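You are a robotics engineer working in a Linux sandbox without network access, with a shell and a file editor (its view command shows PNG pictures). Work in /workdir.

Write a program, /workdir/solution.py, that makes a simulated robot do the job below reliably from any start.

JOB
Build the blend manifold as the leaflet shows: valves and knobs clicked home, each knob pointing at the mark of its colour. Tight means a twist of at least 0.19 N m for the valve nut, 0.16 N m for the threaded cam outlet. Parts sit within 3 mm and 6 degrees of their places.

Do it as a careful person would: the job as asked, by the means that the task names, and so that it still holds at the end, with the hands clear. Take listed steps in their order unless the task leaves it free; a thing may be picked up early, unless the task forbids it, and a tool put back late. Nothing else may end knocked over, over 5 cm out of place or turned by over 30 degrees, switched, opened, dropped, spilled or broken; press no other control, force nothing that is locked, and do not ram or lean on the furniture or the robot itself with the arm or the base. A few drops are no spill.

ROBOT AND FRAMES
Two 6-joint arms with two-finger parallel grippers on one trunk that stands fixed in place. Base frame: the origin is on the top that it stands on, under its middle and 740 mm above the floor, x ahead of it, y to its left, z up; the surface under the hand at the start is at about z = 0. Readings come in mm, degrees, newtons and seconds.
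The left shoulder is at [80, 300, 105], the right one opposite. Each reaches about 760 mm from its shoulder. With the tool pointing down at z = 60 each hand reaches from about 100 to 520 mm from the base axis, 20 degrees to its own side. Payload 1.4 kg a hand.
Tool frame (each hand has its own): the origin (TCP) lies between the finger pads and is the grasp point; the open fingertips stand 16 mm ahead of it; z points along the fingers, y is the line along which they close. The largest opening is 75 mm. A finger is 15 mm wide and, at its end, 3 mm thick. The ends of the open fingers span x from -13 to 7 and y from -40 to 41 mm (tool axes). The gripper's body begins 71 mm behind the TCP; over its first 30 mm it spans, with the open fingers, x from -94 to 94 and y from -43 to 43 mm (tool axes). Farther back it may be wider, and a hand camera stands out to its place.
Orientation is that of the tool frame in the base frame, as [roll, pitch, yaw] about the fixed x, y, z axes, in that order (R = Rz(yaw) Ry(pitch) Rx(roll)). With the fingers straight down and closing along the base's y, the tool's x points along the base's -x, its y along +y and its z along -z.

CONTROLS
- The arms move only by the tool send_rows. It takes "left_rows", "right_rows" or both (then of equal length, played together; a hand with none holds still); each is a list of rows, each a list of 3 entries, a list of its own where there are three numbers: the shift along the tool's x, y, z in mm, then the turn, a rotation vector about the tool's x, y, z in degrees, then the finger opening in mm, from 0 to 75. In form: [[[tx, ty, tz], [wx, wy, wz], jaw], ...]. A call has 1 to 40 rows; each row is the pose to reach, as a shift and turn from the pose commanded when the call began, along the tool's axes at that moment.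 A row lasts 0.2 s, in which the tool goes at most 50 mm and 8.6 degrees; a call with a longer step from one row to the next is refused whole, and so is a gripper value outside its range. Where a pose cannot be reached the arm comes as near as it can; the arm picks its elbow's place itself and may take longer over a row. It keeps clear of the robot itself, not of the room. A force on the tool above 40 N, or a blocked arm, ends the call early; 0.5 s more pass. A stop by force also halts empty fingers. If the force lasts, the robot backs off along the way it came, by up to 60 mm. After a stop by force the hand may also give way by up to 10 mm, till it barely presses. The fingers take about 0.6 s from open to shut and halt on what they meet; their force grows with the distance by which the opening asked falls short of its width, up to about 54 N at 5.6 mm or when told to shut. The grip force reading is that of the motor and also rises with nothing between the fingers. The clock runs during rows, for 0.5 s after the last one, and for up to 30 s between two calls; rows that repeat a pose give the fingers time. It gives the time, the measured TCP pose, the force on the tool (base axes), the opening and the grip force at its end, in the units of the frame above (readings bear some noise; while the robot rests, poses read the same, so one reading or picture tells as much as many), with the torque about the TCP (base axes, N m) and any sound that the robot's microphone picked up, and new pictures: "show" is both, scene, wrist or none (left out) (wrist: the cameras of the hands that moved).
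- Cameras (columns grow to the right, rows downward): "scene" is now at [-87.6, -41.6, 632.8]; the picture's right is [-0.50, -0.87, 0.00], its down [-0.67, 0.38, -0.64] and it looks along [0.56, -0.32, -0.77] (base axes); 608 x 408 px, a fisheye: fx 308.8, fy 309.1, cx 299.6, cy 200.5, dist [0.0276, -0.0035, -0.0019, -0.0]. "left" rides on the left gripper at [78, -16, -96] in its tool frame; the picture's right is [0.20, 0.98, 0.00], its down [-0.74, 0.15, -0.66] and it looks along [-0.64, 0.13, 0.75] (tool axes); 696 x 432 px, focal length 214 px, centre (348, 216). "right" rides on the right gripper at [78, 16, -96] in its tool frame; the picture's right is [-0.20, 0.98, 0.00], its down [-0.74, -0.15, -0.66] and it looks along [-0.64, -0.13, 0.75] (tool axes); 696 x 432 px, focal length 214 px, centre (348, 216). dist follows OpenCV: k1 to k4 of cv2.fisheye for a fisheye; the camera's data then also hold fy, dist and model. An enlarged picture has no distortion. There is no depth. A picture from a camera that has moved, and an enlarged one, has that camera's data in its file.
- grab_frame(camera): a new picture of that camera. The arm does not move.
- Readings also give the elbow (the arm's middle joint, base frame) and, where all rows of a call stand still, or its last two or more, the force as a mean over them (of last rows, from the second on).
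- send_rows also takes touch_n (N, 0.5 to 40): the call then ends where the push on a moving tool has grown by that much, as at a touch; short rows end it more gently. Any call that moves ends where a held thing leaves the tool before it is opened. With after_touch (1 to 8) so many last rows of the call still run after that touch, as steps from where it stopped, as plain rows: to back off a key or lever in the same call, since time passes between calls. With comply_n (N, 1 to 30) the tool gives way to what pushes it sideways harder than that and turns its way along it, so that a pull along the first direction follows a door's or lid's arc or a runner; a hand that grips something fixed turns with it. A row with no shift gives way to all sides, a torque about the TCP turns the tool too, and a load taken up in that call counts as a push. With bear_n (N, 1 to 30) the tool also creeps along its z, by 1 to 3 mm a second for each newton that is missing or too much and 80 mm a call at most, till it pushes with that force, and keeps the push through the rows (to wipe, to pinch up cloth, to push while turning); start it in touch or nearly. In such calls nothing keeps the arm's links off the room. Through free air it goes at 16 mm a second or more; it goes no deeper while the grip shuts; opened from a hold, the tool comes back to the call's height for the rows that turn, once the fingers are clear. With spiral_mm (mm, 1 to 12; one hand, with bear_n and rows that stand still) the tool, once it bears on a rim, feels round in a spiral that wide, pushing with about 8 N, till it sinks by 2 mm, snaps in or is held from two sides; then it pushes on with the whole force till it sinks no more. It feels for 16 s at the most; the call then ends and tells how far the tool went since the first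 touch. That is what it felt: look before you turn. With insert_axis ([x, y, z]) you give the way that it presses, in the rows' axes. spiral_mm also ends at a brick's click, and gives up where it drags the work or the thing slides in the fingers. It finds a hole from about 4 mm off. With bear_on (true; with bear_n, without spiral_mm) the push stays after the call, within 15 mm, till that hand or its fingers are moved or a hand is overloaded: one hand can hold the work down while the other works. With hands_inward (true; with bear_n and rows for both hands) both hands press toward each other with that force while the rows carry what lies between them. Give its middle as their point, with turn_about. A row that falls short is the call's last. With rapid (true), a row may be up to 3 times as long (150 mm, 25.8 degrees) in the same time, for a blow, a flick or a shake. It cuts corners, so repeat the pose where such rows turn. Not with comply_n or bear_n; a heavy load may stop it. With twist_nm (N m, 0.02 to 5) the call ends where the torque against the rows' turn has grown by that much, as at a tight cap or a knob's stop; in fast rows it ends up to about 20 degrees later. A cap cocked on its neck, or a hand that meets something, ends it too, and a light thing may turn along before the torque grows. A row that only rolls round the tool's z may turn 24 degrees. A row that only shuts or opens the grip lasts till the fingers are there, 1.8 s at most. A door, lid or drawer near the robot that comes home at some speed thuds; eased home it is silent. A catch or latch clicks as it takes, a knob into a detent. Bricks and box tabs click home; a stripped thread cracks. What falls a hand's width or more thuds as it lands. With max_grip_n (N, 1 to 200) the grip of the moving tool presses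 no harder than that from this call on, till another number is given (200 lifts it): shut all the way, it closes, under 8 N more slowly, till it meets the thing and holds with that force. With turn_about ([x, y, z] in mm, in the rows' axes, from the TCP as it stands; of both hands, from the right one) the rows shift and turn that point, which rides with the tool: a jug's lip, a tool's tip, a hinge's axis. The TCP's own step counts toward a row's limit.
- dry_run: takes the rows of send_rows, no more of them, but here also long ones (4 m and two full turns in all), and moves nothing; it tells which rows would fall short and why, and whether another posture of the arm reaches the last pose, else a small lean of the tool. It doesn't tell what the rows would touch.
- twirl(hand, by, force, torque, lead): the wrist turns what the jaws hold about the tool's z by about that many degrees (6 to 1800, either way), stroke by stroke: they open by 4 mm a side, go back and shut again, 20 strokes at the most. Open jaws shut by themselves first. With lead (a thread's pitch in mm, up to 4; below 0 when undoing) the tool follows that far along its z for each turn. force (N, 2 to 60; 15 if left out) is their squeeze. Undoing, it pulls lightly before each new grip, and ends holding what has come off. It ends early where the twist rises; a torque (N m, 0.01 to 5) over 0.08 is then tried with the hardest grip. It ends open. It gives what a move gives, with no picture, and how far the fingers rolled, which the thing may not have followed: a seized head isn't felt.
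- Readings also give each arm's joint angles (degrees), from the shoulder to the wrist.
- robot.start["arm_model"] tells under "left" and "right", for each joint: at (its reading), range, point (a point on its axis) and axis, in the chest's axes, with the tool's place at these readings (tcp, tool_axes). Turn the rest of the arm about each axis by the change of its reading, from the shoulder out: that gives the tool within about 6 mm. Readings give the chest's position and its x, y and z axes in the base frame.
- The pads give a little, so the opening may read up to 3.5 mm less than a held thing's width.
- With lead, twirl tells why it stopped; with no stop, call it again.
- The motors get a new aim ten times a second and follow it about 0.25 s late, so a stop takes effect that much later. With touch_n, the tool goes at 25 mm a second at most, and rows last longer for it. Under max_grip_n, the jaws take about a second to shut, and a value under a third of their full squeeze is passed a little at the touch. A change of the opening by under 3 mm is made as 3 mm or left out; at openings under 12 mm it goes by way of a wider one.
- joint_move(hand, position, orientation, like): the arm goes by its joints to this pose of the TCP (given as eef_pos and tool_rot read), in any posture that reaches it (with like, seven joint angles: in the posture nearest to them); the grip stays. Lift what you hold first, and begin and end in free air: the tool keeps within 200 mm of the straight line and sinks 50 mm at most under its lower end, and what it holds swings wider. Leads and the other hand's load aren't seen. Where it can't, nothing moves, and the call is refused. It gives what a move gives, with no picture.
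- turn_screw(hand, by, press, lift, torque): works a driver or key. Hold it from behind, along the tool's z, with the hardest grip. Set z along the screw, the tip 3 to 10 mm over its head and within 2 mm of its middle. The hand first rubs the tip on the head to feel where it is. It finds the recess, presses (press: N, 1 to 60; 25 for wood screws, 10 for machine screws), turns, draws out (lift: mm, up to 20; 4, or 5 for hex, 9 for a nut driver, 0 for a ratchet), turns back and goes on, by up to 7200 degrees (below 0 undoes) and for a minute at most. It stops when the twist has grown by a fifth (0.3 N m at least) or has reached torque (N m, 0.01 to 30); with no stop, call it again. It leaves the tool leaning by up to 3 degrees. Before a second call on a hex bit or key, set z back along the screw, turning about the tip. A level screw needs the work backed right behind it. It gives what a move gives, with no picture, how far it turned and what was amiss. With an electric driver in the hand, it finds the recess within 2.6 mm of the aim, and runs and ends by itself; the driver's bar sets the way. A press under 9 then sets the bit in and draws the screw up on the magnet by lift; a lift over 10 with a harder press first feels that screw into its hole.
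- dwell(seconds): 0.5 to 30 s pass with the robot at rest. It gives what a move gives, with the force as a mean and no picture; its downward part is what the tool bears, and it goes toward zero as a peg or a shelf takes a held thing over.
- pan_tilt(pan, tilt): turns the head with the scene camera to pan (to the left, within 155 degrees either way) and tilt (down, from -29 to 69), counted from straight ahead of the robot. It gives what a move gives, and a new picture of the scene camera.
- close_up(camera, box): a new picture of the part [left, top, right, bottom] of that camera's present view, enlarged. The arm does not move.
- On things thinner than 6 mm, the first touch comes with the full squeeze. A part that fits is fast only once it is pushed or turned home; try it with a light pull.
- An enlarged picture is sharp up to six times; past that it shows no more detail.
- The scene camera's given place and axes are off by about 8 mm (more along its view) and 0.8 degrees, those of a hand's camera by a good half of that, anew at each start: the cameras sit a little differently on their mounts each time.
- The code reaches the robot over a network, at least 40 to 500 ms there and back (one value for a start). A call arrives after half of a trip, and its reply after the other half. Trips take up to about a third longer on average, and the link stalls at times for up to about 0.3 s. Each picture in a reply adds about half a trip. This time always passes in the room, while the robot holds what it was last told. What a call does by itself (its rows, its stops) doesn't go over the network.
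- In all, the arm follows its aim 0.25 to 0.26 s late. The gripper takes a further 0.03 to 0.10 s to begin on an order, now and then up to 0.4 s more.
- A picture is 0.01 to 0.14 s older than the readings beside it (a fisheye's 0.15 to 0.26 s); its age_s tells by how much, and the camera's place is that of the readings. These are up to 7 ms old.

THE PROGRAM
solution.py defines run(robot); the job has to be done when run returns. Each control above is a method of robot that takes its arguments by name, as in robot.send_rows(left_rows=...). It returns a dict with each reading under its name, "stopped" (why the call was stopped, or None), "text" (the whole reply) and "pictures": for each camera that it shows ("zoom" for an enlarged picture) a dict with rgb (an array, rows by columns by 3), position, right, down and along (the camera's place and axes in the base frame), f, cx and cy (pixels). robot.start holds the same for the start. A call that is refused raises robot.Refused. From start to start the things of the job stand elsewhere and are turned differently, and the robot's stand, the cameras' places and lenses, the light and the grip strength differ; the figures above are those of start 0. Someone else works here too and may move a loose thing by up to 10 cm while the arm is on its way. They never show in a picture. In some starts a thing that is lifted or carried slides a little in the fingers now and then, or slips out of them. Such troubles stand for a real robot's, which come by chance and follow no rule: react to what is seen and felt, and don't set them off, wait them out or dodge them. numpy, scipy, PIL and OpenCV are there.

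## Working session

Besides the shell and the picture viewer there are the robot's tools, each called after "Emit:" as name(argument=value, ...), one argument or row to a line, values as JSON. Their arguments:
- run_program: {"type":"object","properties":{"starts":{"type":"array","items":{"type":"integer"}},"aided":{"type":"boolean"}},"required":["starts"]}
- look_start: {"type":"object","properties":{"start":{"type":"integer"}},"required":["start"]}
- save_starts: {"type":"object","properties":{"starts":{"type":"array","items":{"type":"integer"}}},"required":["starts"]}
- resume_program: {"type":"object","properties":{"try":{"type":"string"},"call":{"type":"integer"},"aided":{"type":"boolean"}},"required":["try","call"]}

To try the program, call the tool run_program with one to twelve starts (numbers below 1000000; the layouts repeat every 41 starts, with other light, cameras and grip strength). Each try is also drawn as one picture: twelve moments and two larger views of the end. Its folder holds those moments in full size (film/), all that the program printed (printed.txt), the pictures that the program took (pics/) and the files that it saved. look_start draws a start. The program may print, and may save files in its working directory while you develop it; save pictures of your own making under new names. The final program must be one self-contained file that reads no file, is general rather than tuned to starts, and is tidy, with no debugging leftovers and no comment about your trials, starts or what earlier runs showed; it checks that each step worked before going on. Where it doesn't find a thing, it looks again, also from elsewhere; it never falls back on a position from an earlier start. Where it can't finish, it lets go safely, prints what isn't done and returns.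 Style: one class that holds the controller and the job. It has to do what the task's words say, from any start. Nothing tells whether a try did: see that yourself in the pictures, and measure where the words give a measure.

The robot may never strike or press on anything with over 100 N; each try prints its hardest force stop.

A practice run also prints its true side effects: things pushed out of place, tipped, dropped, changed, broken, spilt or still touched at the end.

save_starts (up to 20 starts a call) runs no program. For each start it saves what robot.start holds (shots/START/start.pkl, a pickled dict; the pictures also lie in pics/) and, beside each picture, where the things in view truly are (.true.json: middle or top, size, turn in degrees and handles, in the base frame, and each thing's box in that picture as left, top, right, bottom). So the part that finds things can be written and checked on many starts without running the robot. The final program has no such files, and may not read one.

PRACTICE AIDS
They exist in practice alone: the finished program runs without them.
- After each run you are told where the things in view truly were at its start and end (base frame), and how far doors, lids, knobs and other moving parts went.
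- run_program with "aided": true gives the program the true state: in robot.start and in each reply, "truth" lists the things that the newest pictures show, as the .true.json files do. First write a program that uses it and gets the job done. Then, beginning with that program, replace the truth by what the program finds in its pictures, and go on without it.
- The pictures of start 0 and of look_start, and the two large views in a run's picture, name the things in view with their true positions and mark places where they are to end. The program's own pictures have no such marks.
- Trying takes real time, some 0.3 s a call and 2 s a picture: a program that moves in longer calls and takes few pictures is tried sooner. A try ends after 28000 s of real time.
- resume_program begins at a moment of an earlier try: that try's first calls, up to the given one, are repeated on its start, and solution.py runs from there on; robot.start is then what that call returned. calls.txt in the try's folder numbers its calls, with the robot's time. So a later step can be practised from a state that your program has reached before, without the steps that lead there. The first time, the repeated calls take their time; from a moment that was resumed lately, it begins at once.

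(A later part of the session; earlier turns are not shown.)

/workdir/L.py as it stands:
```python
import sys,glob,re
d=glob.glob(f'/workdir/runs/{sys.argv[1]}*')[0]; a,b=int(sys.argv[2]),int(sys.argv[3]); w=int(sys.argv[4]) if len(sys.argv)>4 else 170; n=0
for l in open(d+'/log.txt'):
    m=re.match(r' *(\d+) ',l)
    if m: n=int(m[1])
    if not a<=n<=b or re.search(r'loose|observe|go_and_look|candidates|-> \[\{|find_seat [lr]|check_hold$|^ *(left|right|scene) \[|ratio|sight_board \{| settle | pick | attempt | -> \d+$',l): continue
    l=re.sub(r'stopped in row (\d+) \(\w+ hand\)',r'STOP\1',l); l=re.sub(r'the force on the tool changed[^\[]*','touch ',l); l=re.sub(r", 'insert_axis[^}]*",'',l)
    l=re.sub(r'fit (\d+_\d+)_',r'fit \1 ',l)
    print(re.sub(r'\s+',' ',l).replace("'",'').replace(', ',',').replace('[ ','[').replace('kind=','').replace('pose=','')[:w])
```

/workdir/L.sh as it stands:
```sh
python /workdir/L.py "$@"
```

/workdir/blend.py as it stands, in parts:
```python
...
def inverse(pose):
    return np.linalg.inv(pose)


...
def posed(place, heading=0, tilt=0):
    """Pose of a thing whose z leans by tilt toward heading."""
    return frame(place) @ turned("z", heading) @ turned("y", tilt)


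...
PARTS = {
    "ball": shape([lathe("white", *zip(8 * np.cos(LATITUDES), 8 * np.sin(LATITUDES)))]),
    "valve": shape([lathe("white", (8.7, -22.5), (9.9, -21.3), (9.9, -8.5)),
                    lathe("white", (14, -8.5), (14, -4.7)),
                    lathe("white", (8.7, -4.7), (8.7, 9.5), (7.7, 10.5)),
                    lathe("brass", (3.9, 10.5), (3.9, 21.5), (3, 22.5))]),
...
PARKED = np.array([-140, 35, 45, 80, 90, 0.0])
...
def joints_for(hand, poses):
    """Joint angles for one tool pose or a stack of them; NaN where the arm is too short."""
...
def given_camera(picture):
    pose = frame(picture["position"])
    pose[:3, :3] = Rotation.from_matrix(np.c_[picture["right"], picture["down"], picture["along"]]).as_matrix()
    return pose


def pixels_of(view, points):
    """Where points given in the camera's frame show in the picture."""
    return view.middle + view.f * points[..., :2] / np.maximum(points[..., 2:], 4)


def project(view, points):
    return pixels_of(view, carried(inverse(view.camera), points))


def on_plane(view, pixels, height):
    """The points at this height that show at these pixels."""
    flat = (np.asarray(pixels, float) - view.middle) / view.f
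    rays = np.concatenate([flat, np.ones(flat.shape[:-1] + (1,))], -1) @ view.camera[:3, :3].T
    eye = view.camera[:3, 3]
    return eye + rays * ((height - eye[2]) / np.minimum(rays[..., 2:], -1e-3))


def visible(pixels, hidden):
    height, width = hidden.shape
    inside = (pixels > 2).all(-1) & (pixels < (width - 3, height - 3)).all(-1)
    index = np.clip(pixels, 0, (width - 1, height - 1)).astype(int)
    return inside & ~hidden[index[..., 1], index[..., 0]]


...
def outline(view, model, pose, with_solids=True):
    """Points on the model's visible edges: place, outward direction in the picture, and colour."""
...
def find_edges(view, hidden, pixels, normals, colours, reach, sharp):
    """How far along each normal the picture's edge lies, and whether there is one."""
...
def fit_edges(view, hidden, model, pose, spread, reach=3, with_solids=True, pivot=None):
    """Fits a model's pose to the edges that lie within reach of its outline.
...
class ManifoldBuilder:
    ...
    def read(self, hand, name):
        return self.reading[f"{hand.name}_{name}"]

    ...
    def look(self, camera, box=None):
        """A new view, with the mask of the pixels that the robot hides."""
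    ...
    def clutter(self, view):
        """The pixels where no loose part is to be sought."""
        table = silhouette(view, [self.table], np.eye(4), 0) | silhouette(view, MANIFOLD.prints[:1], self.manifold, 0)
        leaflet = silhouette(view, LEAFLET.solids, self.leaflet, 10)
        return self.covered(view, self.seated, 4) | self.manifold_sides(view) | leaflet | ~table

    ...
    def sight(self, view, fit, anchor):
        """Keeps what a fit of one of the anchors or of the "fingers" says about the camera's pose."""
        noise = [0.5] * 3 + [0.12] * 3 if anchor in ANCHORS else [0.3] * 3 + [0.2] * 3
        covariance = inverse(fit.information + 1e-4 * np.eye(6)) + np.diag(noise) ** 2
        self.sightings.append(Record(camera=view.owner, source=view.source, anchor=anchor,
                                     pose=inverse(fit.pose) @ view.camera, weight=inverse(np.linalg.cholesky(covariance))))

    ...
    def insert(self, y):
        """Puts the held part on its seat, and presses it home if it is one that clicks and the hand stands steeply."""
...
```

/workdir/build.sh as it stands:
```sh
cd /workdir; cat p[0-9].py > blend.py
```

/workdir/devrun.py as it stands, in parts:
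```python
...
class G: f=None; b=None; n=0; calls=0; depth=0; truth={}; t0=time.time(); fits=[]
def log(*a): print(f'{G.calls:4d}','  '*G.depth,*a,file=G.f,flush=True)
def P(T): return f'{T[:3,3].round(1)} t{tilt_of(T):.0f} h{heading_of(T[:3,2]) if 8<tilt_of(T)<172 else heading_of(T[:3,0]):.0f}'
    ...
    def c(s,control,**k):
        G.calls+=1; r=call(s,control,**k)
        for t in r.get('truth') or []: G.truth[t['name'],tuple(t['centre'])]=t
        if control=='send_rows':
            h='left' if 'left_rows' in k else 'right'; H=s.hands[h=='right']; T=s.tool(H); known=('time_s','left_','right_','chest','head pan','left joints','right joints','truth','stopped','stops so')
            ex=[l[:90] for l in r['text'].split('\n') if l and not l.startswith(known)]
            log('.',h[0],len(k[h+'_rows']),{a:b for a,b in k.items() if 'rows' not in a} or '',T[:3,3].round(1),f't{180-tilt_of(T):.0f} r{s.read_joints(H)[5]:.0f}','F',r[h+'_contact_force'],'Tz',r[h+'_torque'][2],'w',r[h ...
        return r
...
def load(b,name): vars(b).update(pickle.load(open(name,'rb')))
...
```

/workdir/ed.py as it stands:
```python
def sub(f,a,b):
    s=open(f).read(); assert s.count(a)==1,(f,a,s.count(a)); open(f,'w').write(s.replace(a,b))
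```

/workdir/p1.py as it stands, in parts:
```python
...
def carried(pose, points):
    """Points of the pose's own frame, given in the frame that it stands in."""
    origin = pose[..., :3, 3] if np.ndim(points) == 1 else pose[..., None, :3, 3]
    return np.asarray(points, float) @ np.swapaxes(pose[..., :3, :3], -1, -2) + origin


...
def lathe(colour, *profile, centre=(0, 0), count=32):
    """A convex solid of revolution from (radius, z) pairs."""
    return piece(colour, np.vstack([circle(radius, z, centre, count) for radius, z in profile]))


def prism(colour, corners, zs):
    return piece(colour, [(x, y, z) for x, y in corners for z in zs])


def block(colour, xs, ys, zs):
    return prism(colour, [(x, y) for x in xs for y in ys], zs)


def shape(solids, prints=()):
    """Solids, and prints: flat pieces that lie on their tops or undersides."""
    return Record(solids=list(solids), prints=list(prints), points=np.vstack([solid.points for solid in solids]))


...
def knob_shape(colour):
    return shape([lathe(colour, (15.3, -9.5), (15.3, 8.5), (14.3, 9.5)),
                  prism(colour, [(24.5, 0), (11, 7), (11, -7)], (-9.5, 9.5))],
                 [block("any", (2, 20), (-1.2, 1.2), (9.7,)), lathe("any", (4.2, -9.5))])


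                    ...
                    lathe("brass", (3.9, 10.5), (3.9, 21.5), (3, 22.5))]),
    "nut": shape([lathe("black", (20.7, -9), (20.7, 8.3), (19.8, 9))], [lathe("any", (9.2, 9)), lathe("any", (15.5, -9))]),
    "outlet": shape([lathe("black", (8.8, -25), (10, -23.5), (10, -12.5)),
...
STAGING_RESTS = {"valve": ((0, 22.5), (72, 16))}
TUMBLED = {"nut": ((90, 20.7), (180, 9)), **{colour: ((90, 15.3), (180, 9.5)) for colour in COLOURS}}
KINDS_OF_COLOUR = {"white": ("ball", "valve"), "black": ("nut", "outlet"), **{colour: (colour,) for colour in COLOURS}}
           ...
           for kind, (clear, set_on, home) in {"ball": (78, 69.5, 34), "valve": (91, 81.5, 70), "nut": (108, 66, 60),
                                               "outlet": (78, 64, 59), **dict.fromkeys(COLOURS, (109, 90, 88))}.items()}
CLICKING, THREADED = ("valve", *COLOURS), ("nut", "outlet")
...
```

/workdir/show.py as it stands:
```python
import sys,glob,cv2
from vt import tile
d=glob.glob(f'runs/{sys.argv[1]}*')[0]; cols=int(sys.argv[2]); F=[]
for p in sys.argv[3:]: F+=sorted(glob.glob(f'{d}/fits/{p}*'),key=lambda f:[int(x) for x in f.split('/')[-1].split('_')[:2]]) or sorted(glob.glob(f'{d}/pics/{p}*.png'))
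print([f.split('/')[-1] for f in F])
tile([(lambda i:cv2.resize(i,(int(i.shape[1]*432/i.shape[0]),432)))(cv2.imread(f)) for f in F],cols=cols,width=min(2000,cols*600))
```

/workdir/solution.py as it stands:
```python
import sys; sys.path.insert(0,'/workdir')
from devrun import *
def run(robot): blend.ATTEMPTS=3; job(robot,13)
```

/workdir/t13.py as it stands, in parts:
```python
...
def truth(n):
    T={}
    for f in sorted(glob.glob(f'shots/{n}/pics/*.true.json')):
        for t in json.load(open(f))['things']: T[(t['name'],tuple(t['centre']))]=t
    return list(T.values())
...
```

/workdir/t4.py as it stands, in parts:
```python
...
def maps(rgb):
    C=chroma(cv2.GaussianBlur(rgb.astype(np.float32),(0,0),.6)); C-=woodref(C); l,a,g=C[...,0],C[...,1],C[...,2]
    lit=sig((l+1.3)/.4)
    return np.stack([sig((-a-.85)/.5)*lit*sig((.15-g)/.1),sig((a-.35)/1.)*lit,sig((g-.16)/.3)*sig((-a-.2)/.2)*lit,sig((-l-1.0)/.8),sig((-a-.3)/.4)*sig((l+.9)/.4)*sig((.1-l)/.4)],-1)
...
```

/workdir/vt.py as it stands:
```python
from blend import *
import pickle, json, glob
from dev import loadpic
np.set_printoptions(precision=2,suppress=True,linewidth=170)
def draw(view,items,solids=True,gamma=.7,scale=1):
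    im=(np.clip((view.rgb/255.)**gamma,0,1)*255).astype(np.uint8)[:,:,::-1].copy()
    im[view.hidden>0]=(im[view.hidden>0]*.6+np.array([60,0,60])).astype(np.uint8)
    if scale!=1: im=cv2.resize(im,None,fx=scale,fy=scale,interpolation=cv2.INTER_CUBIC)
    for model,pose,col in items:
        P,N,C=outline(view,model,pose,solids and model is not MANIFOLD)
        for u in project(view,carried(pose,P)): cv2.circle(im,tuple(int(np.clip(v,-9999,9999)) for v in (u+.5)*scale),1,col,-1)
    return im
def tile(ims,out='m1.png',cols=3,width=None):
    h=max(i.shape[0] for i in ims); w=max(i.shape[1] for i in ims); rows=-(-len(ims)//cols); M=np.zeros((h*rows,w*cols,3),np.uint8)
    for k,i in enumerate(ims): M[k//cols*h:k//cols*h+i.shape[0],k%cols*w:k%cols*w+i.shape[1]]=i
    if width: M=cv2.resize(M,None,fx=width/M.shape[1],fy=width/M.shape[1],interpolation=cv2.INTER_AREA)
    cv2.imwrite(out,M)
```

```bash
cd /workdir && cat > vw.py <<'E'
"""rebuild the views of an earlier run offline"""
import json,re,glob,pickle
from devrun import *
class Run:
    def __init__(s,name):
        s.d=glob.glob(f'/workdir/runs/{name}*')[0]; C=[l.split() for l in open(s.d+'/calls.txt') if l[0].isdigit()]
        key=lambda f:int(f.split('/')[-1].split('_')[0])
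        s.pics=dict(zip([int(c[0]) for c in C if c[3]=='close_up'],sorted(glob.glob(s.d+'/pics/*_zoom.png'),key=key)))
        s.pics.update(zip([int(c[0]) for c in C if c[3]=='grab_frame'],[f for f in sorted(glob.glob(s.d+'/pics/*_[lr]*t.png'),key=key) if key(f)>0]))
        s.log=open(s.d+'/log.txt').read().split('\n'); s.states=sorted((int(f.split('_')[-1][:-4]),f) for f in glob.glob(s.d+'/state_*.pkl'))
        s.moves=[(int(m[1]),m[2],float(m[3])) for l in s.log if (m:=re.match(r' *(\d+) +\. ([lr]) .* w ([\d.]+)',l))]
    def builder(s,call):
        b=ManifoldBuilder.__new__(ManifoldBuilder); load(b,([f for c,f in s.states if c<call] or [s.states[0][1]])[-1]); return b
    def view(s,call,b=None):
        b=b or s.builder(call); f=s.pics[call]; pic=json.load(open(f[:-3]+'json')); pic['rgb']=cv2.imread(f)[:,:,::-1].copy()
        _,h,w=[m for m in s.moves if m[0]<call][-1]; hand=b.hands[h=='r']; cam=b.head if pic['position'][2]>600 else hand
        for o in b.hands: b.reading[o.name+'_joint angles']=np.insert(PARKED,2,0)
        if cam is hand:
            q=joints_for(Record(side=hand.side,base=hand.root),given_camera(pic)@inverse(hand.mount)); b.reading[hand.name+'_joint angles']=np.insert(q,2,0); b.reading[hand.name+'_width']=w
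        b.call=lambda *a,**k:{'pictures':{cam.name:pic}}
        v=b.look(cam); del b.call
        return b,hand,v
    def fits(s,who,kind=None):
        for l in s.log:
            m=re.match(r' *(\d+) +fit \d+_\d+_(\w+) (\w+) s([\d.]+) n \d+ \[(.*?)\] t(\d+) h(-?\d+)',l)
            if m and m[3]==who and (kind is None or m[2] in kind):
                yield Record(call=int(m[1]),kind=m[2],support=float(m[4]),place=np.array(m[5].split(),float),tilt=int(m[6]),heading=int(m[7]))
E
cat > t37.py <<'E'
from vw import *
import blend
R=[Run('039_start0'),Run('039_start7')]; data=[]
for r in R:
    seen=set()
    for who in('match_part','grip'):
        for f in sorted(r.fits(who),key=lambda f:-f.support):
            if f.call in seen or f.support<.7: continue
            seen.add(f.call)
            if f.place[2]>30 or f.tilt>100: continue
            b,h,v=r.view(f.call); pose=posed(f.place,f.heading,f.tilt if f.tilt>20 else 0)
            data.append((f,v,pose,who))
pickle.dump([(f,Record(**{k:x for k,x in vars(v).items() if k!='owner'}),p,w) for f,v,p,w in data],open('/tmp/t37.pkl','wb'))
for kind in PARTS:
    for f,v,pose,who in data:
        if f.kind==kind:
            fit=fit_edges(v,v.hidden,PARTS[kind],pose,(5,5,6,*[.2 if f.tilt<20 else 3]*2,5)); sight=v.camera[:3,3]-pose[:3,3]
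            print(kind,who[:4],f.call,'r',round(np.linalg.norm(sight)),'slant',round(np.degrees(np.arccos(sight[2]/np.linalg.norm(sight)))),'s%.2f'%fit.support,P(fit.pose))
E
python t37.py
```

```text
ball matc 121 r 182 slant 22 s1.00 [386.    2.6   8.1] t0 h-0
ball matc 145 r 171 slant 20 s1.00 [474.6  67.5   7.7] t0 h1
ball matc 98 r 167 slant 21 s0.90 [245.3  -7.6   7.8] t0 h-1
ball grip 100 r 161 slant 31 s1.00 [245.4  -7.    8.9] t0 h-0
ball grip 124 r 161 slant 32 s1.00 [385.6   1.3   8.7] t0 h-0
ball grip 147 r 148 slant 60 s0.78 [474.3  65.3   8.2] t0 h-0
ball matc 97 r 178 slant 19 s1.00 [ 151.5 -168.7    8.4] t0 h-5
ball matc 142 r 187 slant 20 s1.00 [ 463.2 -106.5    7.5] t0 h-0
ball matc 119 r 189 slant 19 s0.87 [402.3 159.8   9.1] t0 h-2
ball grip 99 r 168 slant 29 s0.98 [ 152.7 -168.     8.8] t0 h0
valve matc 263 r 168 slant 23 s0.99 [420.2 106.6  16.2] t70 h173
valve matc 167 r 241 slant 24 s0.97 [407.8 135.   13.3] t90 h-173
valve matc 239 r 206 slant 20 s0.96 [300.4 203.5  14.5] t90 h147
valve matc 200 r 223 slant 18 s0.96 [297.7  76.8  24.2] t90 h-61
valve grip 266 r 149 slant 66 s1.00 [420.2 104.5  17.2] t72 h170
valve grip 241 r 164 slant 48 s0.97 [299.6 204.   16.2] t89 h147
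valve grip 169 r 150 slant 64 s0.96 [406.9 134.8  14.3] t89 h-174
valve grip 202 r 157 slant 57 s0.82 [298.1  77.4  24.6] t89 h-60
valve matc 223 r 187 slant 24 s0.97 [269.8 115.   15.2] t90 h-173
valve matc 185 r 176 slant 24 s0.87 [301.9  42.1  17.2] t74 h-135
valve matc 270 r 188 slant 21 s0.74 [138.5 191.5  16.4] t90 h13
valve grip 188 r 158 slant 61 s1.00 [299.8  39.8  17.1] t75 h-135
valve grip 272 r 172 slant 9 s0.94 [138.5 192.2  16.2] t91 h13
valve grip 225 r 156 slant 66 s0.90 [270.3 113.6  14.1] t90 h-173
nut matc 394 r 190 slant 21 s0.86 [ 290.6 -456.5   11.6] t0 h-2
nut matc 300 r 166 slant 20 s0.81 [ 241.5 -500.1   10.8] t0 h-0
nut matc 489 r 165 slant 24 s0.76 [ 421.5 -325.7   13.2] t0 h2
nut grip 397 r 159 slant 39 s0.97 [ 290.1 -455.3   11.3] t0 h1
nut grip 302 r 162 slant 38 s0.85 [ 243.  -500.2   10.6] t0 h-1
nut grip 492 r 169 slant 15 s0.76 [ 422.6 -324.2   12.3] t0 h-0
nut matc 313 r 178 slant 20 s0.84 [ 212.2 -604.3   11.3] t0 h-4
nut matc 592 r 181 slant 19 s0.83 [376.1  75.2  13.5] t0 h3
nut matc 403 r 168 slant 19 s0.78 [ 324.7 -580.5   13.5] t0 h2
nut matc 501 r 182 slant 21 s0.86 [ 143.2 -334.2   12.6] t0 h2
nut matc 556 r 164 slant 19 s0.88 [ 146.8 -333.3   14.6] t0 h3
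nut grip 503 r 177 slant 6 s0.97 [ 145.5 -332.7   12.4] t0 h-0
nut grip 316 r 165 slant 38 s0.88 [ 213.7 -607.2   11.2] t0 h3
nut grip 406 r 165 slant 38 s0.90 [ 328.5 -582.8   11.1] t0 h2
nut grip 558 r 170 slant 9 s0.88 [ 145.2 -333.2   11.2] t0 h-1
nut grip 594 r 160 slant 46 s0.83 [373.7  78.2  11.7] t0 h1
outlet matc 665 r 239 slant 23 s0.81 [389.2 205.7  13.2] t95 h8
outlet matc 687 r 217 slant 20 s0.83 [440.7 185.6   9.2] t94 h-90
outlet grip 689 r 153 slant 69 s0.66 [439.9 184.3  13.1] t94 h-93
outlet grip 667 r 159 slant 32 s0.72 [388.9 207.   15. ] t96 h8
outlet matc 862 r 204 slant 25 s0.79 [ 431.8 -121.1   11.4] t93 h140
outlet matc 854 r 230 slant 20 s0.77 [407.2 -89.9   8.9] t96 h140
blue matc 582 r 161 slant 22 s0.91 [ 276.4 -704.6   14.2] t0 h-14
blue grip 585 r 161 slant 38 s0.86 [ 278.5 -702.9   10.2] t0 h-14
blue matc 684 r 203 slant 22 s0.88 [ 317.2 -666.6   15. ] t0 h148
blue grip 686 r 164 slant 46 s0.94 [ 317.8 -666.    10.5] t0 h148
yellow matc 608 r 168 slant 18 s0.95 [ 190.  -422.6   12.7] t0 h-34
yellow grip 610 r 163 slant 22 s0.98 [ 189.3 -418.4   14.9] t0 h-35
yellow matc 709 r 193 slant 20 s0.86 [ 422.7 -483.8   14.8] t0 h146
yellow grip 711 r 166 slant 37 s0.94 [ 420.1 -482.4   12. ] t0 h146
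green matc 637 r 162 slant 21 s0.98 [ 338.5 -530.1   14. ] t0 h76
green grip 639 r 159 slant 38 s0.94 [ 339.5 -525.5   12.3] t0 h76
green matc 782 r 182 slant 21 s0.93 [140.8 -66.8  13.2] t0 h-133
green matc 732 r 168 slant 20 s0.90 [ 374.5 -414.5   12.4] t0 h163
green matc 817 r 186 slant 23 s0.85 [129.1 -99.1  16.3] t0 h-179
green grip 784 r 165 slant 37 s0.93 [138.9 -69.3  13.4] t0 h-133
green grip 819 r 164 slant 38 s0.89 [ 128.3 -100.3   13.4] t0 h-179
green grip 734 r 163 slant 37 s0.91 [ 370.5 -412.9   13.2] t0 h163
```

```bash
cd /workdir && cat > t38.py <<'E'
from vw import *
data=pickle.load(open('/tmp/t37.pkl','rb'))
def gapcost(v,model,pose):
    pts,nrm,col=outline(v,model,pose); loc=carried(inverse(v.camera),carried(pose,pts)); px=pixels_of(v,loc); ok=visible(px,v.hidden); sc=v.f/loc[ok,2]
    sh,good=find_edges(v,v.hidden,px[ok],nrm[ok],col[ok],max(2,round(1.0*np.median(sc))),True)
    return np.where(good,1-np.exp(-(sh/sc)**2/.3),1).mean()
def opt(make,p,kinds,z):
    D=[(f,v,pose) for f,v,pose,w in data if f.kind in kinds and f.tilt<20]; poses=[]
    for f,v,pose in D:
        q=pose.copy(); q[:3,3]=on_plane(v,project(v,pose[:3,3]),z); poses.append(q)
    p=dict(p)
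    for it in range(3):
        poses=[fit_edges(v,v.hidden,make(f.kind,**p),q,(2,2,.05,.05,.05,3),1.5).pose for (f,v,_),q in zip(D,poses)]
        cost=lambda p:np.mean([gapcost(v,make(f.kind,**p),q) for (f,v,_),q in zip(D,poses)])
        for k in p:
            xs=p[k]+np.array([-.6,-.4,-.2,-.1,0,.1,.2,.4,.6]); p[k]=round(float(xs[np.argmin([cost({**p,k:x}) for x in xs])]),2)
        print(p,round(cost(p),3))
    print([round(float(fit_edges(v,v.hidden,make(f.kind,**p),q,(5,5,6,.2,.2,3)).pose[2,3]-z),1) for (f,v,_),q in zip(D,poses)])
def knob(c,r0,r1,r2,h1,top,tip,bx,by,s0,s1,sw,sz): return shape([lathe(c,(r0,-9.5),(r1,h1),(r2,top)),prism(c,[(tip,0),(bx,by),(bx,-by)],(-9.5,9.5))],[block('any',(s0,s1),(-sw,sw),(sz,)),lathe('any',(4.2,-9.5))])
def nut(c,r0,r1,r2,h0,h1,top,hole): return shape([lathe('black',(r0,h0),(r1,h1),(r2,top))],[lathe('any',(hole,top)),lathe('any',(15.5,-9))])
opt(knob,dict(r0=15.7,r1=15.7,r2=14.5,h1=8,top=9.5,tip=24.7,bx=11,by=7,s0=2,s1=20,sw=1.2,sz=9.7),COLOURS,9.5)
opt(nut,dict(r0=21,r1=21,r2=20,h0=-9,h1=8,top=9,hole=9.3),('nut',),9)
E
time python t38.py
```

```text
{'r0': 15.9, 'r1': 15.9, 'r2': 14.5, 'h1': 7.9, 'top': 9.5, 'tip': 24.7, 'bx': 11.6, 'by': 7.4, 's0': 1.9, 's1': 20.6, 'sw': 1.3, 'sz': 9.8} 0.205
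{'r0': 16.0, 'r1': 16.0, 'r2': 14.5, 'h1': 7.8, 'top': 9.4, 'tip': 24.6, 'bx': 11.5, 'by': 7.4, 's0': 1.9, 's1': 21.0, 'sw': 1.3, 'sz': 9.8} 0.164
{'r0': 16.0, 'r1': 16.0, 'r2': 14.5, 'h1': 7.8, 'top': 9.4, 'tip': 24.6, 'bx': 11.7, 'by': 7.4, 's0': 1.9, 's1': 21.0, 'sw': 1.3, 'sz': 9.8} 0.159
[-0.5, -0.1, -1.0, -0.1, -1.0, -1.5, 0.6, -0.1, 0.1, -0.2, 0.9, -0.7, -0.6, 1.0, 0.2, -0.5]
{'r0': 21.2, 'r1': 21.2, 'r2': 20.2, 'h0': -9.6, 'h1': 8.0, 'top': 9.0, 'hole': 9.7} 0.321
{'r0': 21.0, 'r1': 21.3, 'r2': 20.2, 'h0': -9.6, 'h1': 8.0, 'top': 8.8, 'hole': 9.7} 0.272
{'r0': 21.0, 'r1': 21.3, 'r2': 20.6, 'h0': -9.4, 'h1': 8.0, 'top': 8.7, 'hole': 9.7} 0.271
[-1.0, -1.0, -0.9, -0.2, -0.5, -1.4, -1.2, 1.1, -1.3, 0.0, 2.5, -1.3, -0.1, -0.3, -0.2, 0.8]
real	0m13.185s
user	0m12.075s
sys	0m0.624s
```

```bash
cd /workdir && python - <<'E'
from ed import sub
sub('p1.py','''    return shape([lathe(colour, (15.3, -9.5), (15.3, 8.5), (14.3, 9.5)),
                  prism(colour, [(24.5, 0), (11, 7), (11, -7)], (-9.5, 9.5))],
                 [block("any", (2, 20), (-1.2, 1.2), (9.7,)), lathe("any", (4.2, -9.5))])''','''    return shape([lathe(colour, (16, -9.5), (16, 7.8), (14.5, 9.5)),
                  prism(colour, [(24.7, 0), (11.6, 7.4), (11.6, -7.4)], (-9.5, 9.5))],
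                 [block("any", (2, 21), (-1.3, 1.3), (9.8,)), lathe("any", (4.2, -9.5))])''')
sub('p1.py','(20.7, -9), (20.7, 8.3), (19.8, 9))], [lathe("any", (9.2, 9))','(21.1, -9), (21.1, 8), (20.3, 9))], [lathe("any", (9.6, 9))')
sub('p1.py','((90, 20.7), (180, 9))','((90, 21), (180, 9))'); sub('p1.py','((90, 15.3), (180, 9.5))','((90, 16), (180, 9.5))')
sub('p1.py','(109, 90, 88)','(109, 90, 90)')
E
sh build.sh; sh L.sh 039_start0 659 790 150 | grep -v " \. " | head -50; ls runs/039_start0/fits | grep -i "outlet\|other" | tail -22 | tr '\n' ' '
```

```text
 659 fit 0659_190 green examine s0.87 n 112 [-0.4 -36.7 90.6] t1 h-178 d [-0.4 0.8 2.6] [-0.6 0.3 1.8] 
 659 fit 0659_191 green examine s0.86 n 110 [-0.3 -36.8 90.5] t1 h-178 d [-0.3 0.7 0.5] [-1.1 0.6 1.8] 
 659 fit 0659_192 green examine s0.85 n 111 [-0.4 -37.1 90.7] t1 h179 d [-0.4 0.4 -5.3] [-0.4 -1.1 9.5] 
 659 -> {green [298.5 -238.9 90.6] t1 h-178} 
 659 === STEP 12 (outlet,-110.2) t 1367.8 real 1035 
 659 bring outlet -110.20 None 
 659 plan {outlet [389.6 204.9 13.6] t101 h13} -110.20 
 659 -> {hand=left hold=[7.9 0. 9.6] t80 h-180 stage=[420. 170. 14.] t96 h-90 cost=11.94} 
 659 inspect {outlet [389.6 204.9 13.6] t101 h13} left 
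 665 fit 0665_193 nut match_part s0.52 n 57 [389.3 208.9 21.5] t99 h104 d [1.1 -2.1 0.8] [0.9 8.6 2.3] 
 665 fit 0665_194 outlet match_part s0.81 n 118 [388.8 205.7 13.1] t95 h8 d [0.1 -0.3 -0.9] [6.5 -1.1 1.3] 
 665 -> {outlet [388.8 205.7 13.1] t95 h8} 
 665 plan {outlet [388.8 205.7 13.1] t95 h8} -110.20 
 665 -> {hand=left hold=[7.9 0. 9.6] t80 h-180 stage=[440. 180. 14.] t96 h-90 cost=11.37} 
 665 grip {outlet [388.8 205.7 13.1] t95 h8} left [7.9 0. 9.6] t80 h-180 
 667 fit 0667_195 outlet grip s0.71 n 91 [389. 206.7 14.3] t95 h8 d [-0.6 -0.7 1.1] [0.7 0.1 0.1] 
 670 -> 41.60 
 672 fit 0672_196 outlet check_hold s0.79 n 63 [11.4 0.1 -7.2] t1 h-180 d [1.1 0.1 -1. ] [0.2 1.4 0. ] 
 672 set_down [440. 180. 14.] t96 h-90 
 674 fit 0674_197 outlet check_hold s0.80 n 64 [11.3 0.1 -7.3] t0 h-180 d [0.1 0.1 0.1] [-0. 0.2 -0. ] 
 678 let_go left 41.60 
 680 -> {outlet [440. 180. 14.] t96 h-90} 
 680 plan {outlet [440. 180. 14.] t96 h-90} -110.20 
 680 -> {hand=right hold=[-7.6 0. 17.4] t130 h-0 stage=None cost=7.19} 
 680 inspect {outlet [440. 180. 14.] t96 h-90} right 
 686 fit 0686_198 other sight_board s0.77 n 391 [252.4 112.4 -0.9] t0 h-5 d [7.4 -3.7 -0.9] [-0.3 0. -0.3] 
 687 fit 0687_199 nut match_part s0.41 n 45 [440.5 176.7 20.8] t92 h17 d [0. -1.4 0.1] [-2.2 1.6 0.5] 
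 687 fit 0687_200 outlet match_part s0.75 n 112 [440.7 182.3 11.8] t93 h-90 d [-1.5 1. -2.2] [0.2 -3.2 0.9] 
 687 fit 0687_201 outlet match_part s0.40 n 35 [441.9 173.9 24.9] t0 h-0 d [0.8 -0.8 -0.1] [0.1 -0.2 -0.5] 
 687 -> {outlet [440.7 182.3 11.8] t93 h-90} 
 687 plan {outlet [440.7 182.3 11.8] t93 h-90} -110.20 
 687 -> {hand=right hold=[-7.6 0. 17.4] t130 h-0 stage=None cost=7.07} 
 687 grip {outlet [440.7 182.3 11.8] t93 h-90} right [-7.6 0. 17.4] t130 h-0 
 689 fit 0689_202 outlet grip s0.72 n 68 [438.7 184.3 12.8] t93 h-92 d [0.1 0.1 -0.1] [2. 0.1 0.1] 
 692 -> 41.60 
 694 fit 0694_203 outlet check_hold s0.89 n 32 [-7.2 0.1 -17.6] t1 h-180 d [1.3 0.1 -0.6] [0.2 1.1 0. ] 
 694 insert -110.20 
 697 fit 0697_204 outlet check_hold s0.89 n 33 [-7.4 0.2 -17.5] t0 h-180 d [0.1 0. -0.1] [0. 0.4 -0. ] 
 698 fit 0698_205 man find_seat s0.75 n 95 [299.3 -202.3 1.2] t0 h1 d [0.7 -0.2 1.2] [-0.1 -0. 0.2] 
 700 let_go right 41.60 
 702 examine outlet -110.20 
 704 fit 0704_206 man find_seat s0.86 n 50 [296.8 -202.3 0.9] t1 h1 d [-1.8 -0.2 0.9] [0.1 0.6 0.2] 
 705 fit 0705_207 other examine s0.45 n 54 [-0.1 -110.2 61.7] t1 h-179 d [-0.1 -0. 2.7] [0.5 0.3 0.6] 
 705 fit 0705_208 other examine s0.64 n 77 [-0.3 -110.1 63.8] t2 h-179 d [-0.3 0.1 -0.2] [-0.5 1.7 0.7] 
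 705 fit 0705_209 other examine s0.28 n 33 [-0.2 -109.8 71.1] t5 h-178 d [-0.2 0.4 1.1] [-2.7 3.9 2.4] 
 705 -> {outlet [299.2 -312.3 63.8] t2 h-179} 
 705 screw {outlet [299.2 -312.3 63.8] t2 h-179} -110.20 
 705 plan_stroke {outlet [299.2 -312.3 63.8] t2 h-179} -110.20 
 705 -> [right [0. 0. 18.5] t180 h0 <(51,)>] 
 707 fit 0707_210 man find_seat s0.81 n 84 [299.3 -201.3 -1. ] t0 h0 d [0.7 0.8 -1. ] [-0.1 -0.1 0. ] 
0297_110_other.jpg 0300_113_outlet.jpg 0300_114_outlet.jpg 0394_130_outlet.jpg 0489_145_outlet.jpg 0489_146_outlet.jpg 0665_194_outlet.jpg 0667_195_outlet.jpg 0672_196_outlet.jpg 0674_197_outlet.jpg 0686_198_other.jpg 0687_200_outlet.jpg 0687_201_outlet.jpg 0689_202_outlet.jpg 0694_203_outlet.jpg 0697_204_outlet.jpg 0705_207_other.jpg 0705_208_other.jpg 0705_209_other.jpg 0786_212_other.jpg 0786_213_other.jpg 0786_214_other.jpg 
```

```bash
cd /workdir && python show.py 039_start0 3 0665_194 0667_195 0674_197 0687_200 0697_204 0786_212
```

```text
['0665_194_outlet.jpg', '0667_195_outlet.jpg', '0674_197_outlet.jpg', '0687_200_outlet.jpg', '0697_204_outlet.jpg', '0786_212_other.jpg']
```

View /workdir/m1.png

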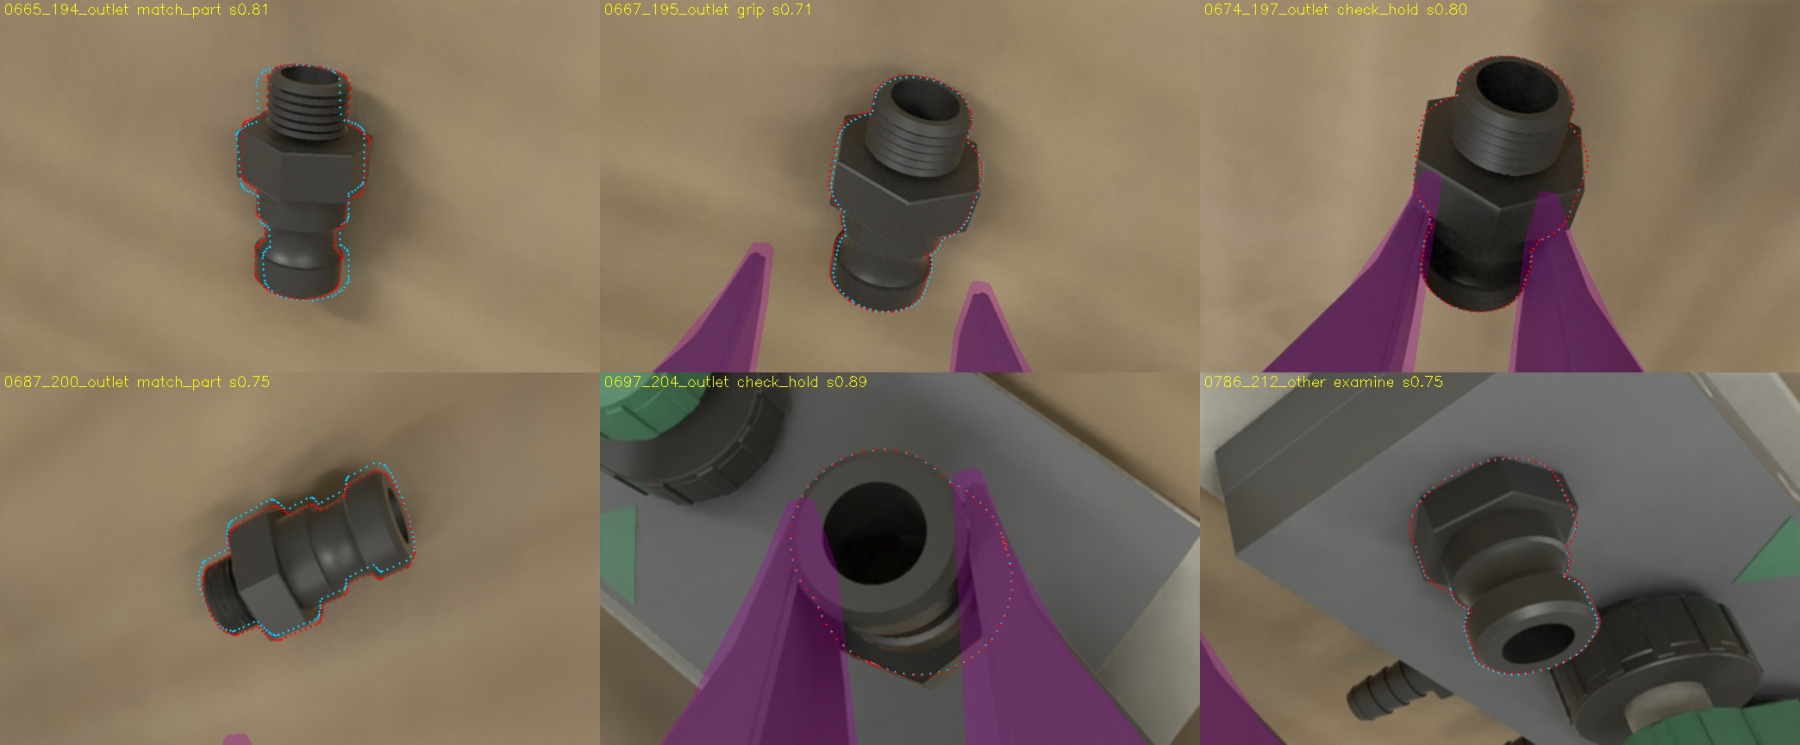

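```bash
cd /workdir && grep -h "out of reach" runs/0[3]*/log.txt | sed 's/  */ /g' | cut -c1-260 | head; sh L.sh 039_start7 509 556 120 | grep -v " \. " | cut -c1-120 | head -30; sh L.sh 039_start7 838 868 130 | grep -v " \. "
```

```text
 507 . r 9 {'touch_n': 7} [ 146.4 -337.2 32.4] t30 r18 F [-0.5, -0.4, 0.9] Tz -0.01 w 60.1 ['right hand out of reach, approached as far as the arm can: row 6 (row 6: the arm would mee']
 557 . r 5 [ 147.3 -355.7 54.1] t25 r24 F [-0.8, -0.3, 0.0] Tz 0.0 w 50.1 ['right hand out of reach, approached as far as the arm can: row 3 (row 3: the arm would mee']
 509 examine nut -37.50 
 511 fit 0511_146 man find_seat s0.82 n 197 [296.9 -203.1 0.5] t1 h0 d [-0.9 0.5 0.5] [0.2 0.5 0. ] 
 512 bring nut -37.50 None 
 528 plan {nut [143.6 -333.6 10.6] t0 h0} -37.50 
 528 -> {hand=right hold=[-1. 0. 14.8] t150 h-0 stage=None cost=5.60} 
 528 inspect {nut [143.6 -333.6 10.6] t0 h0} right 
 553 plan {nut [142.9 -333.3 9.3] t0 h0} -37.50 
 553 -> {hand=right hold=[-1. 0. 12.8] t150 h-0 stage=None cost=6.74} 
 553 inspect {nut [142.9 -333.3 9.3] t0 h0} right 
 556 fit 0556_147 nut match_part s0.72 n 106 [143.6 -332.4 9.7] t0 h3 d [-0.4 0.1 0.7] [0.1 0. 3.4] 
 556 fit 0556_148 nut match_part s0.22 n 35 [144.3 -331.4 20.4] t94 h149 d [0.1 0.2 -0.3] [1. 4.2 0.5] 
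 556 fit 0556_149 outlet match_part s0.32 n 32 [133.6 -328. 14.5] t93 h34 d [-0.8 -0.2 0.5] [-3.6 -3.4 -0.3] 
 556 fit 0556_150 outlet match_part s0.20 n 12 [136.6 -329.8 25. ] t0 h2 d [0.2 -0.8 -0. ] [0. 0. 2.3] 
 556 -> {nut [143.6 -332.4 9.7] t0 h0} 
 556 plan {nut [143.6 -332.4 9.7] t0 h0} -37.50 
 556 -> {hand=right hold=[-1. 0. 12.8] t150 h-0 stage=None cost=6.38} 
 556 grip {nut [143.6 -332.4 9.7] t0 h0} right [-1. 0. 12.8] t150 h-0 
 838 fit 0838_224 green examine s0.72 n 91 [-0.3 -37.6 90.1] t0 h179 d [-0.3 -0.1 2.1] [-0.1 -0.1 -0.7] 
 838 fit 0838_225 green examine s0.78 n 98 [-0.4 -37.5 89.9] t2 h179 d [-0.4 0. -0.1] [-0.6 2.2 -0.7] 
 838 fit 0838_226 green examine s0.79 n 99 [-0.5 -37.5 90. ] t2 h179 d [-0.5 0. -6. ] [-0.5 2.1 -0.7] 
 838 -> {green [297.4 -241.1 90. ] t2 h179} 
 838 === STEP 12 (outlet,-110.2) t 1922.3 real 1509 
 838 bring outlet -110.20 None 
 838 plan {outlet [314.9 -113. 71.9] t0 h0} -110.20 
 838 -> {hand=right hold=[0. 0. 18.5] t180 h0 stage=None cost=1.05} 
 838 inspect {outlet [314.9 -113. 71.9] t0 h0} right 
 841 fit 0841_227 nut match_part s0.00 n 0 [302.3 -115.7 55. ] t0 h-0 d [0. 0. 0.] [-0. -0. -0.] 
 841 fit 0841_228 nut match_part s0.01 n 1 [301.7 -120.7 66.8] t90 h180 d [0. -0.6 0.1] [0. -0. 0.] 
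 841 fit 0841_229 outlet match_part s0.00 n 0 [306.8 -121.4 60. ] t96 h-60 d [0. 0. 0.] [-0. 0. -0.] 
 841 plan {outlet [404.1 -89. 13.9] t93 h142} -110.20 
 841 -> {hand=left hold=[-8.8 0. 16.2] t110 h-0 stage=[310. 50. 14.] t96 h-135 cost=22.28} 
 841 inspect {outlet [404.1 -89. 13.9] t93 h142} left 
 847 fit 0847_230 nut match_part s0.51 n 50 [401.3 -86.1 20.7] t91 h56 d [0.6 0.6 -0. ] [4.3 0.6 -0.6] 
 847 fit 0847_231 outlet match_part s0.68 n 100 [405.7 -88.6 12.1] t96 h141 d [0.8 0. -1.9] [9.4 0. 2.8] 
 847 -> {outlet [405.7 -88.6 12.1] t96 h141} 
 847 plan {outlet [405.7 -88.6 12.1] t96 h141} -110.20 
 847 -> {hand=left hold=[-8.8 0. 14.2] t110 h-0 stage=None cost=inf} 
 847 inspect {outlet [405.7 -88.6 12.1] t96 h141} right 
 854 fit 0854_232 nut match_part s0.33 n 35 [404.5 -93.1 20.9] t93 h60 d [2. -2.8 0.2] [-0.4 2.8 -0.7] 
 854 fit 0854_233 outlet match_part s0.73 n 103 [404.8 -89.5 11.8] t97 h140 d [0.3 -0.8 -2.2] [-5. 1.1 3.7] 
 854 -> {outlet [404.8 -89.5 11.8] t97 h140} 
 854 plan {outlet [404.8 -89.5 11.8] t97 h140} -110.20 
 854 -> {hand=left hold=[-8.8 0. 14.2] t110 h-0 stage=None cost=inf} 
 854 shove {outlet [404.8 -89.5 11.8] t97 h140} 
 859 plan {outlet [430.7 -126.3 11.8] t97 h140} -110.20 
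 859 -> {hand=right hold=[-8.5 0. 17.9] t120 h-0 stage=None cost=7.79} 
 859 inspect {outlet [430.7 -126.3 11.8] t97 h140} right 
 862 fit 0862_234 nut match_part s0.34 n 50 [429.2 -126.1 20.8] t92 h-131 d [-0.3 0.6 0.1] [-4.3 1.5 -0.9] 
 862 fit 0862_235 outlet match_part s0.84 n 124 [432.9 -121.5 12.3] t95 h139 d [0.5 0.9 -1.7] [-3.8 -1. -0.8] 
 862 -> {outlet [432.9 -121.5 12.3] t95 h139} 
 862 plan {outlet [432.9 -121.5 12.3] t95 h139} -110.20 
 862 -> {hand=right hold=[-7.6 0. 17.4] t130 h-0 stage=None cost=5.74} 
 862 grip {outlet [432.9 -121.5 12.3] t95 h139} right [-7.6 0. 17.4] t130 h-0 
 864 fit 0864_236 outlet grip s0.68 n 65 [433.8 -123.8 13. ] t95 h137 d [0.2 -1.3 -0.2] [1.3 -0. 0.1] 
 868 -> 41.60 
```

```bash
cd /workdir && python - <<'E'
from t13 import truth
import numpy as np
o=[]
for n in range(30):
    for t in truth(n):
        if 'board' in t['name'] or 'leaflet' in t['name']: continue
        c=np.array(t['centre'][:2]); d=min(np.hypot(c[0]-60,c[1]-s*300) for s in(-1,1)); o.append((round(d),n,t['name'].split()[-1],c.astype(int).tolist(),t['centre'][2]))
o.sort(); print(len(o)); print(o[:14]); print(o[-14:]); print(sorted(o,key=lambda e:e[3][0])[:8]); print([e for e in o if e[4]>15 and not(e[2]=='valve' and e[4] in(22,23))])
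E
sh L.sh 039_start7 528 532; grep -i -h "would meet" -r runs/039_start7/*.txt | head -2 | cut -c1-100; python show.py 039_start7 2 0503 0558
```

```text
345
[(108, 27, 'nut', [165, -326], 9.0), (119, 11, 'nut', [164, -358], 9.0), (124, 23, 'nut', [184, -309], 9.0), (125, 14, 'nut', [170, -241], 9.0), (125, 29, 'nut', [184, -313], 9.0), (132, 10, 'knob', [189, -274], 10.0), (133, 17, 'nut', [107, -424], 9.0), (135, 7, 'valve', [141, 192], 14.0), (135, 12, 'nut', [195, -310], 9.0), (136, 15, 'ball', [157, 204], 8.0), (138, 9, 'nut', [190, -346], 9.0), (139, 19, 'ball', [199, 307], 8.0), (144, 2, 'nut', [200, -333], 9.0), (144, 20, 'outlet', [116, 167], 14.0)]
[(530, 9, 'ball', [509, 18], 8.0), (531, 22, 'nut', [483, -621], 9.0), (541, 1, 'knob', [474, -649], 10.0), (543, 8, 'knob', [502, -615], 10.0), (543, 17, 'valve', [514, 3], 14.0), (552, 24, 'knob', [589, -144], 10.0), (557, 22, 'outlet', [551, -38], 14.0), (559, 15, 'knob', [613, -216], 10.0), (572, 24, 'knob', [631, -332], 10.0), (577, 5, 'knob', [563, -583], 10.0), (597, 24, 'nut', [609, -535], 9.0), (630, 15, 'knob', [690, -294], 10.0), (634, 15, 'nut', [689, -383], 9.0), (660, 24, 'knob', [719, -342], 10.0)]
[(145, 22, 'knob', [25, -441], 10.0), (186, 20, 'nut', [28, -483], 9.0), (160, 2, 'outlet', [74, 141], 14.0), (294, 22, 'valve', [97, 8], 21.0), (264, 26, 'valve', [105, -40], 12.0), (133, 17, 'nut', [107, -424], 9.0), (212, 29, 'nut', [112, -506], 9.0), (144, 20, 'outlet', [116, 167], 14.0)]
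[(246, 22, 'valve', [200, -98], 20.0), (248, 2, 'ball', [288, 203], 22.0), (262, 18, 'valve', [281, 159], 16.0), (264, 28, 'valve', [263, 131], 32.0), (294, 22, 'valve', [97, 8], 21.0), (352, 8, 'valve', [258, -9], 16.0), (353, 16, 'valve', [371, 133], 32.0), (361, 25, 'valve', [363, 103], 20.0), (363, 9, 'valve', [396, 162], 32.0), (372, 16, 'valve', [329, 43], 18.0), (390, 4, 'valve', [432, 182], 20.0), (401, 6, 'ball', [378, 56], 17.0), (402, 4, 'ball', [428, 139], 17.0), (404, 2, 'valve', [362, 31], 16.0)]
 528 plan {nut [143.6 -333.6 10.6] t0 h0} -37.50 
 528 -> {hand=right hold=[-1. 0. 14.8] t150 h-0 stage=None cost=5.60} 
 528 inspect {nut [143.6 -333.6 10.6] t0 h0} right 
 529 . r 20 [215. -479.8 201.5] t15 r-1 F [0.1,-0.3,-1.1] Tz -0.02 w 72.1 
 530 . r 7 [178.7 -377. 68. ] t12 r32 F [0.4,-1.3,-0.3] Tz 0.01 w 72.1 
['0503_145_nut.jpg', '0558_151_nut.jpg']
```

```bash
cd /workdir && cat > v1.py <<'E'
from vw import *
r=Run(sys.argv[1]) if (sys:=__import__('sys')) else 0; ims=[]
for c in map(int,sys.argv[3:]):
    b,h,v=r.view(c); im=(np.clip((v.rgb/255.)**.7,0,1)*255).astype(np.uint8)[:,:,::-1].copy(); hid=b.clutter(v); im[hid]=(im[hid]*.7+np.array([50,0,50])).astype(np.uint8)
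    ims.append(cv2.resize(im,(696,432))); m=v.maps[sys.argv[2]]; ims.append(cv2.resize(np.dstack([np.uint8(m.clip(0,1)*255)]*3),(696,432)))
cv2.imwrite('m1.png',np.vstack([np.hstack(ims[i:i+2]) for i in range(0,len(ims),2)]))
E
python v1.py 039_start7 black 531 532
```

```text
(no output)
```

View /workdir/m1.png

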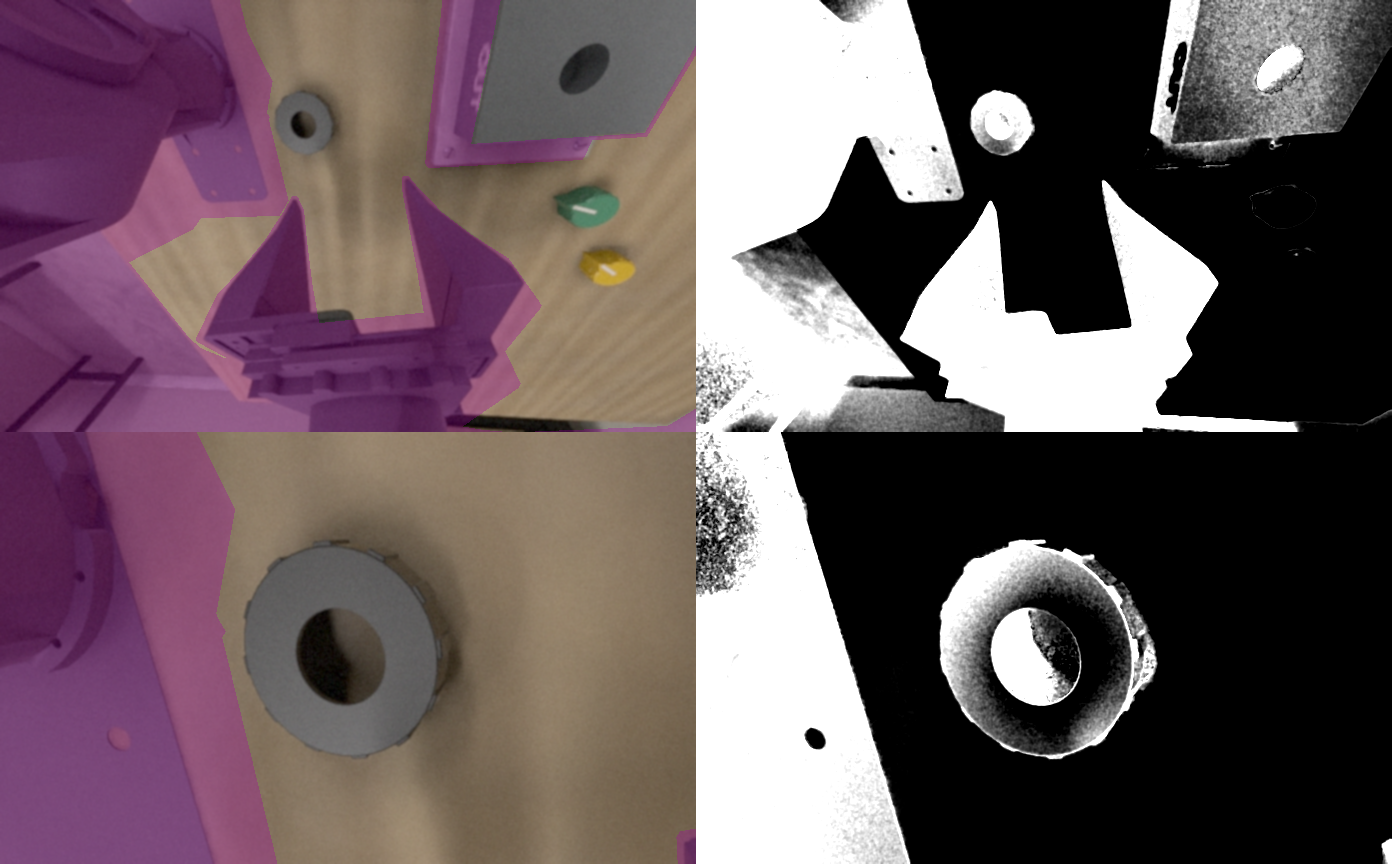

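```bash
cd /workdir && for d in runs/038_* runs/039_*; do echo $d $(stat -c %y $d/solution.py | cut -c12-19) $(stat -c %y $d/fits/$(ls $d/fits | head -1) | cut -c12-19) $(stat -c %y $d/log.txt | cut -c12-19); done; nproc; free -g | head -2; grep STEP runs/039_start0/log.txt | cut -c1-70
```

```text
runs/038_start1 22:00:08 22:00:22 22:03:31
runs/038_start13 22:00:08 22:00:23 22:03:33
runs/038_start15 22:00:15 22:00:27 22:03:36
runs/038_start3 22:00:15 22:00:28 22:03:38
runs/038_start7 22:00:07 22:00:23 22:03:36
runs/038_start9 22:00:08 22:00:23 22:03:24
runs/039_start0 22:08:53 22:09:05 22:29:25
runs/039_start7 22:08:53 22:09:06 22:38:25
2
               total        used        free      shared  buff/cache   available
Mem:               3           0           2           0           0           3
  94  === STEP 0 ('ball', 112.5) t 191.9 real 126
 118  === STEP 1 ('ball', 37.5) t 238.9 real 155
 141  === STEP 2 ('ball', -37.5) t 279.7 real 180
 164  === STEP 3 ('valve', 112.5) t 322.3 real 207
 197  === STEP 4 ('valve', 37.5) t 384.5 real 250
 232  === STEP 5 ('valve', -37.5) t 454.2 real 300
 297  === STEP 6 ('nut', 112.5) t 597.9 real 386
 388  === STEP 7 ('nut', 37.5) t 799.2 real 548
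 483  === STEP 8 ('nut', -37.5) t 1006.1 real 717
 579  === STEP 9 ('blue', 112.5) t 1215.7 real 917
 605  === STEP 10 ('yellow', 37.5) t 1266.4 real 953
 634  === STEP 11 ('green', -37.5) t 1323.8 real 1002
 659  === STEP 12 ('outlet', -110.2) t 1367.8 real 1035
```

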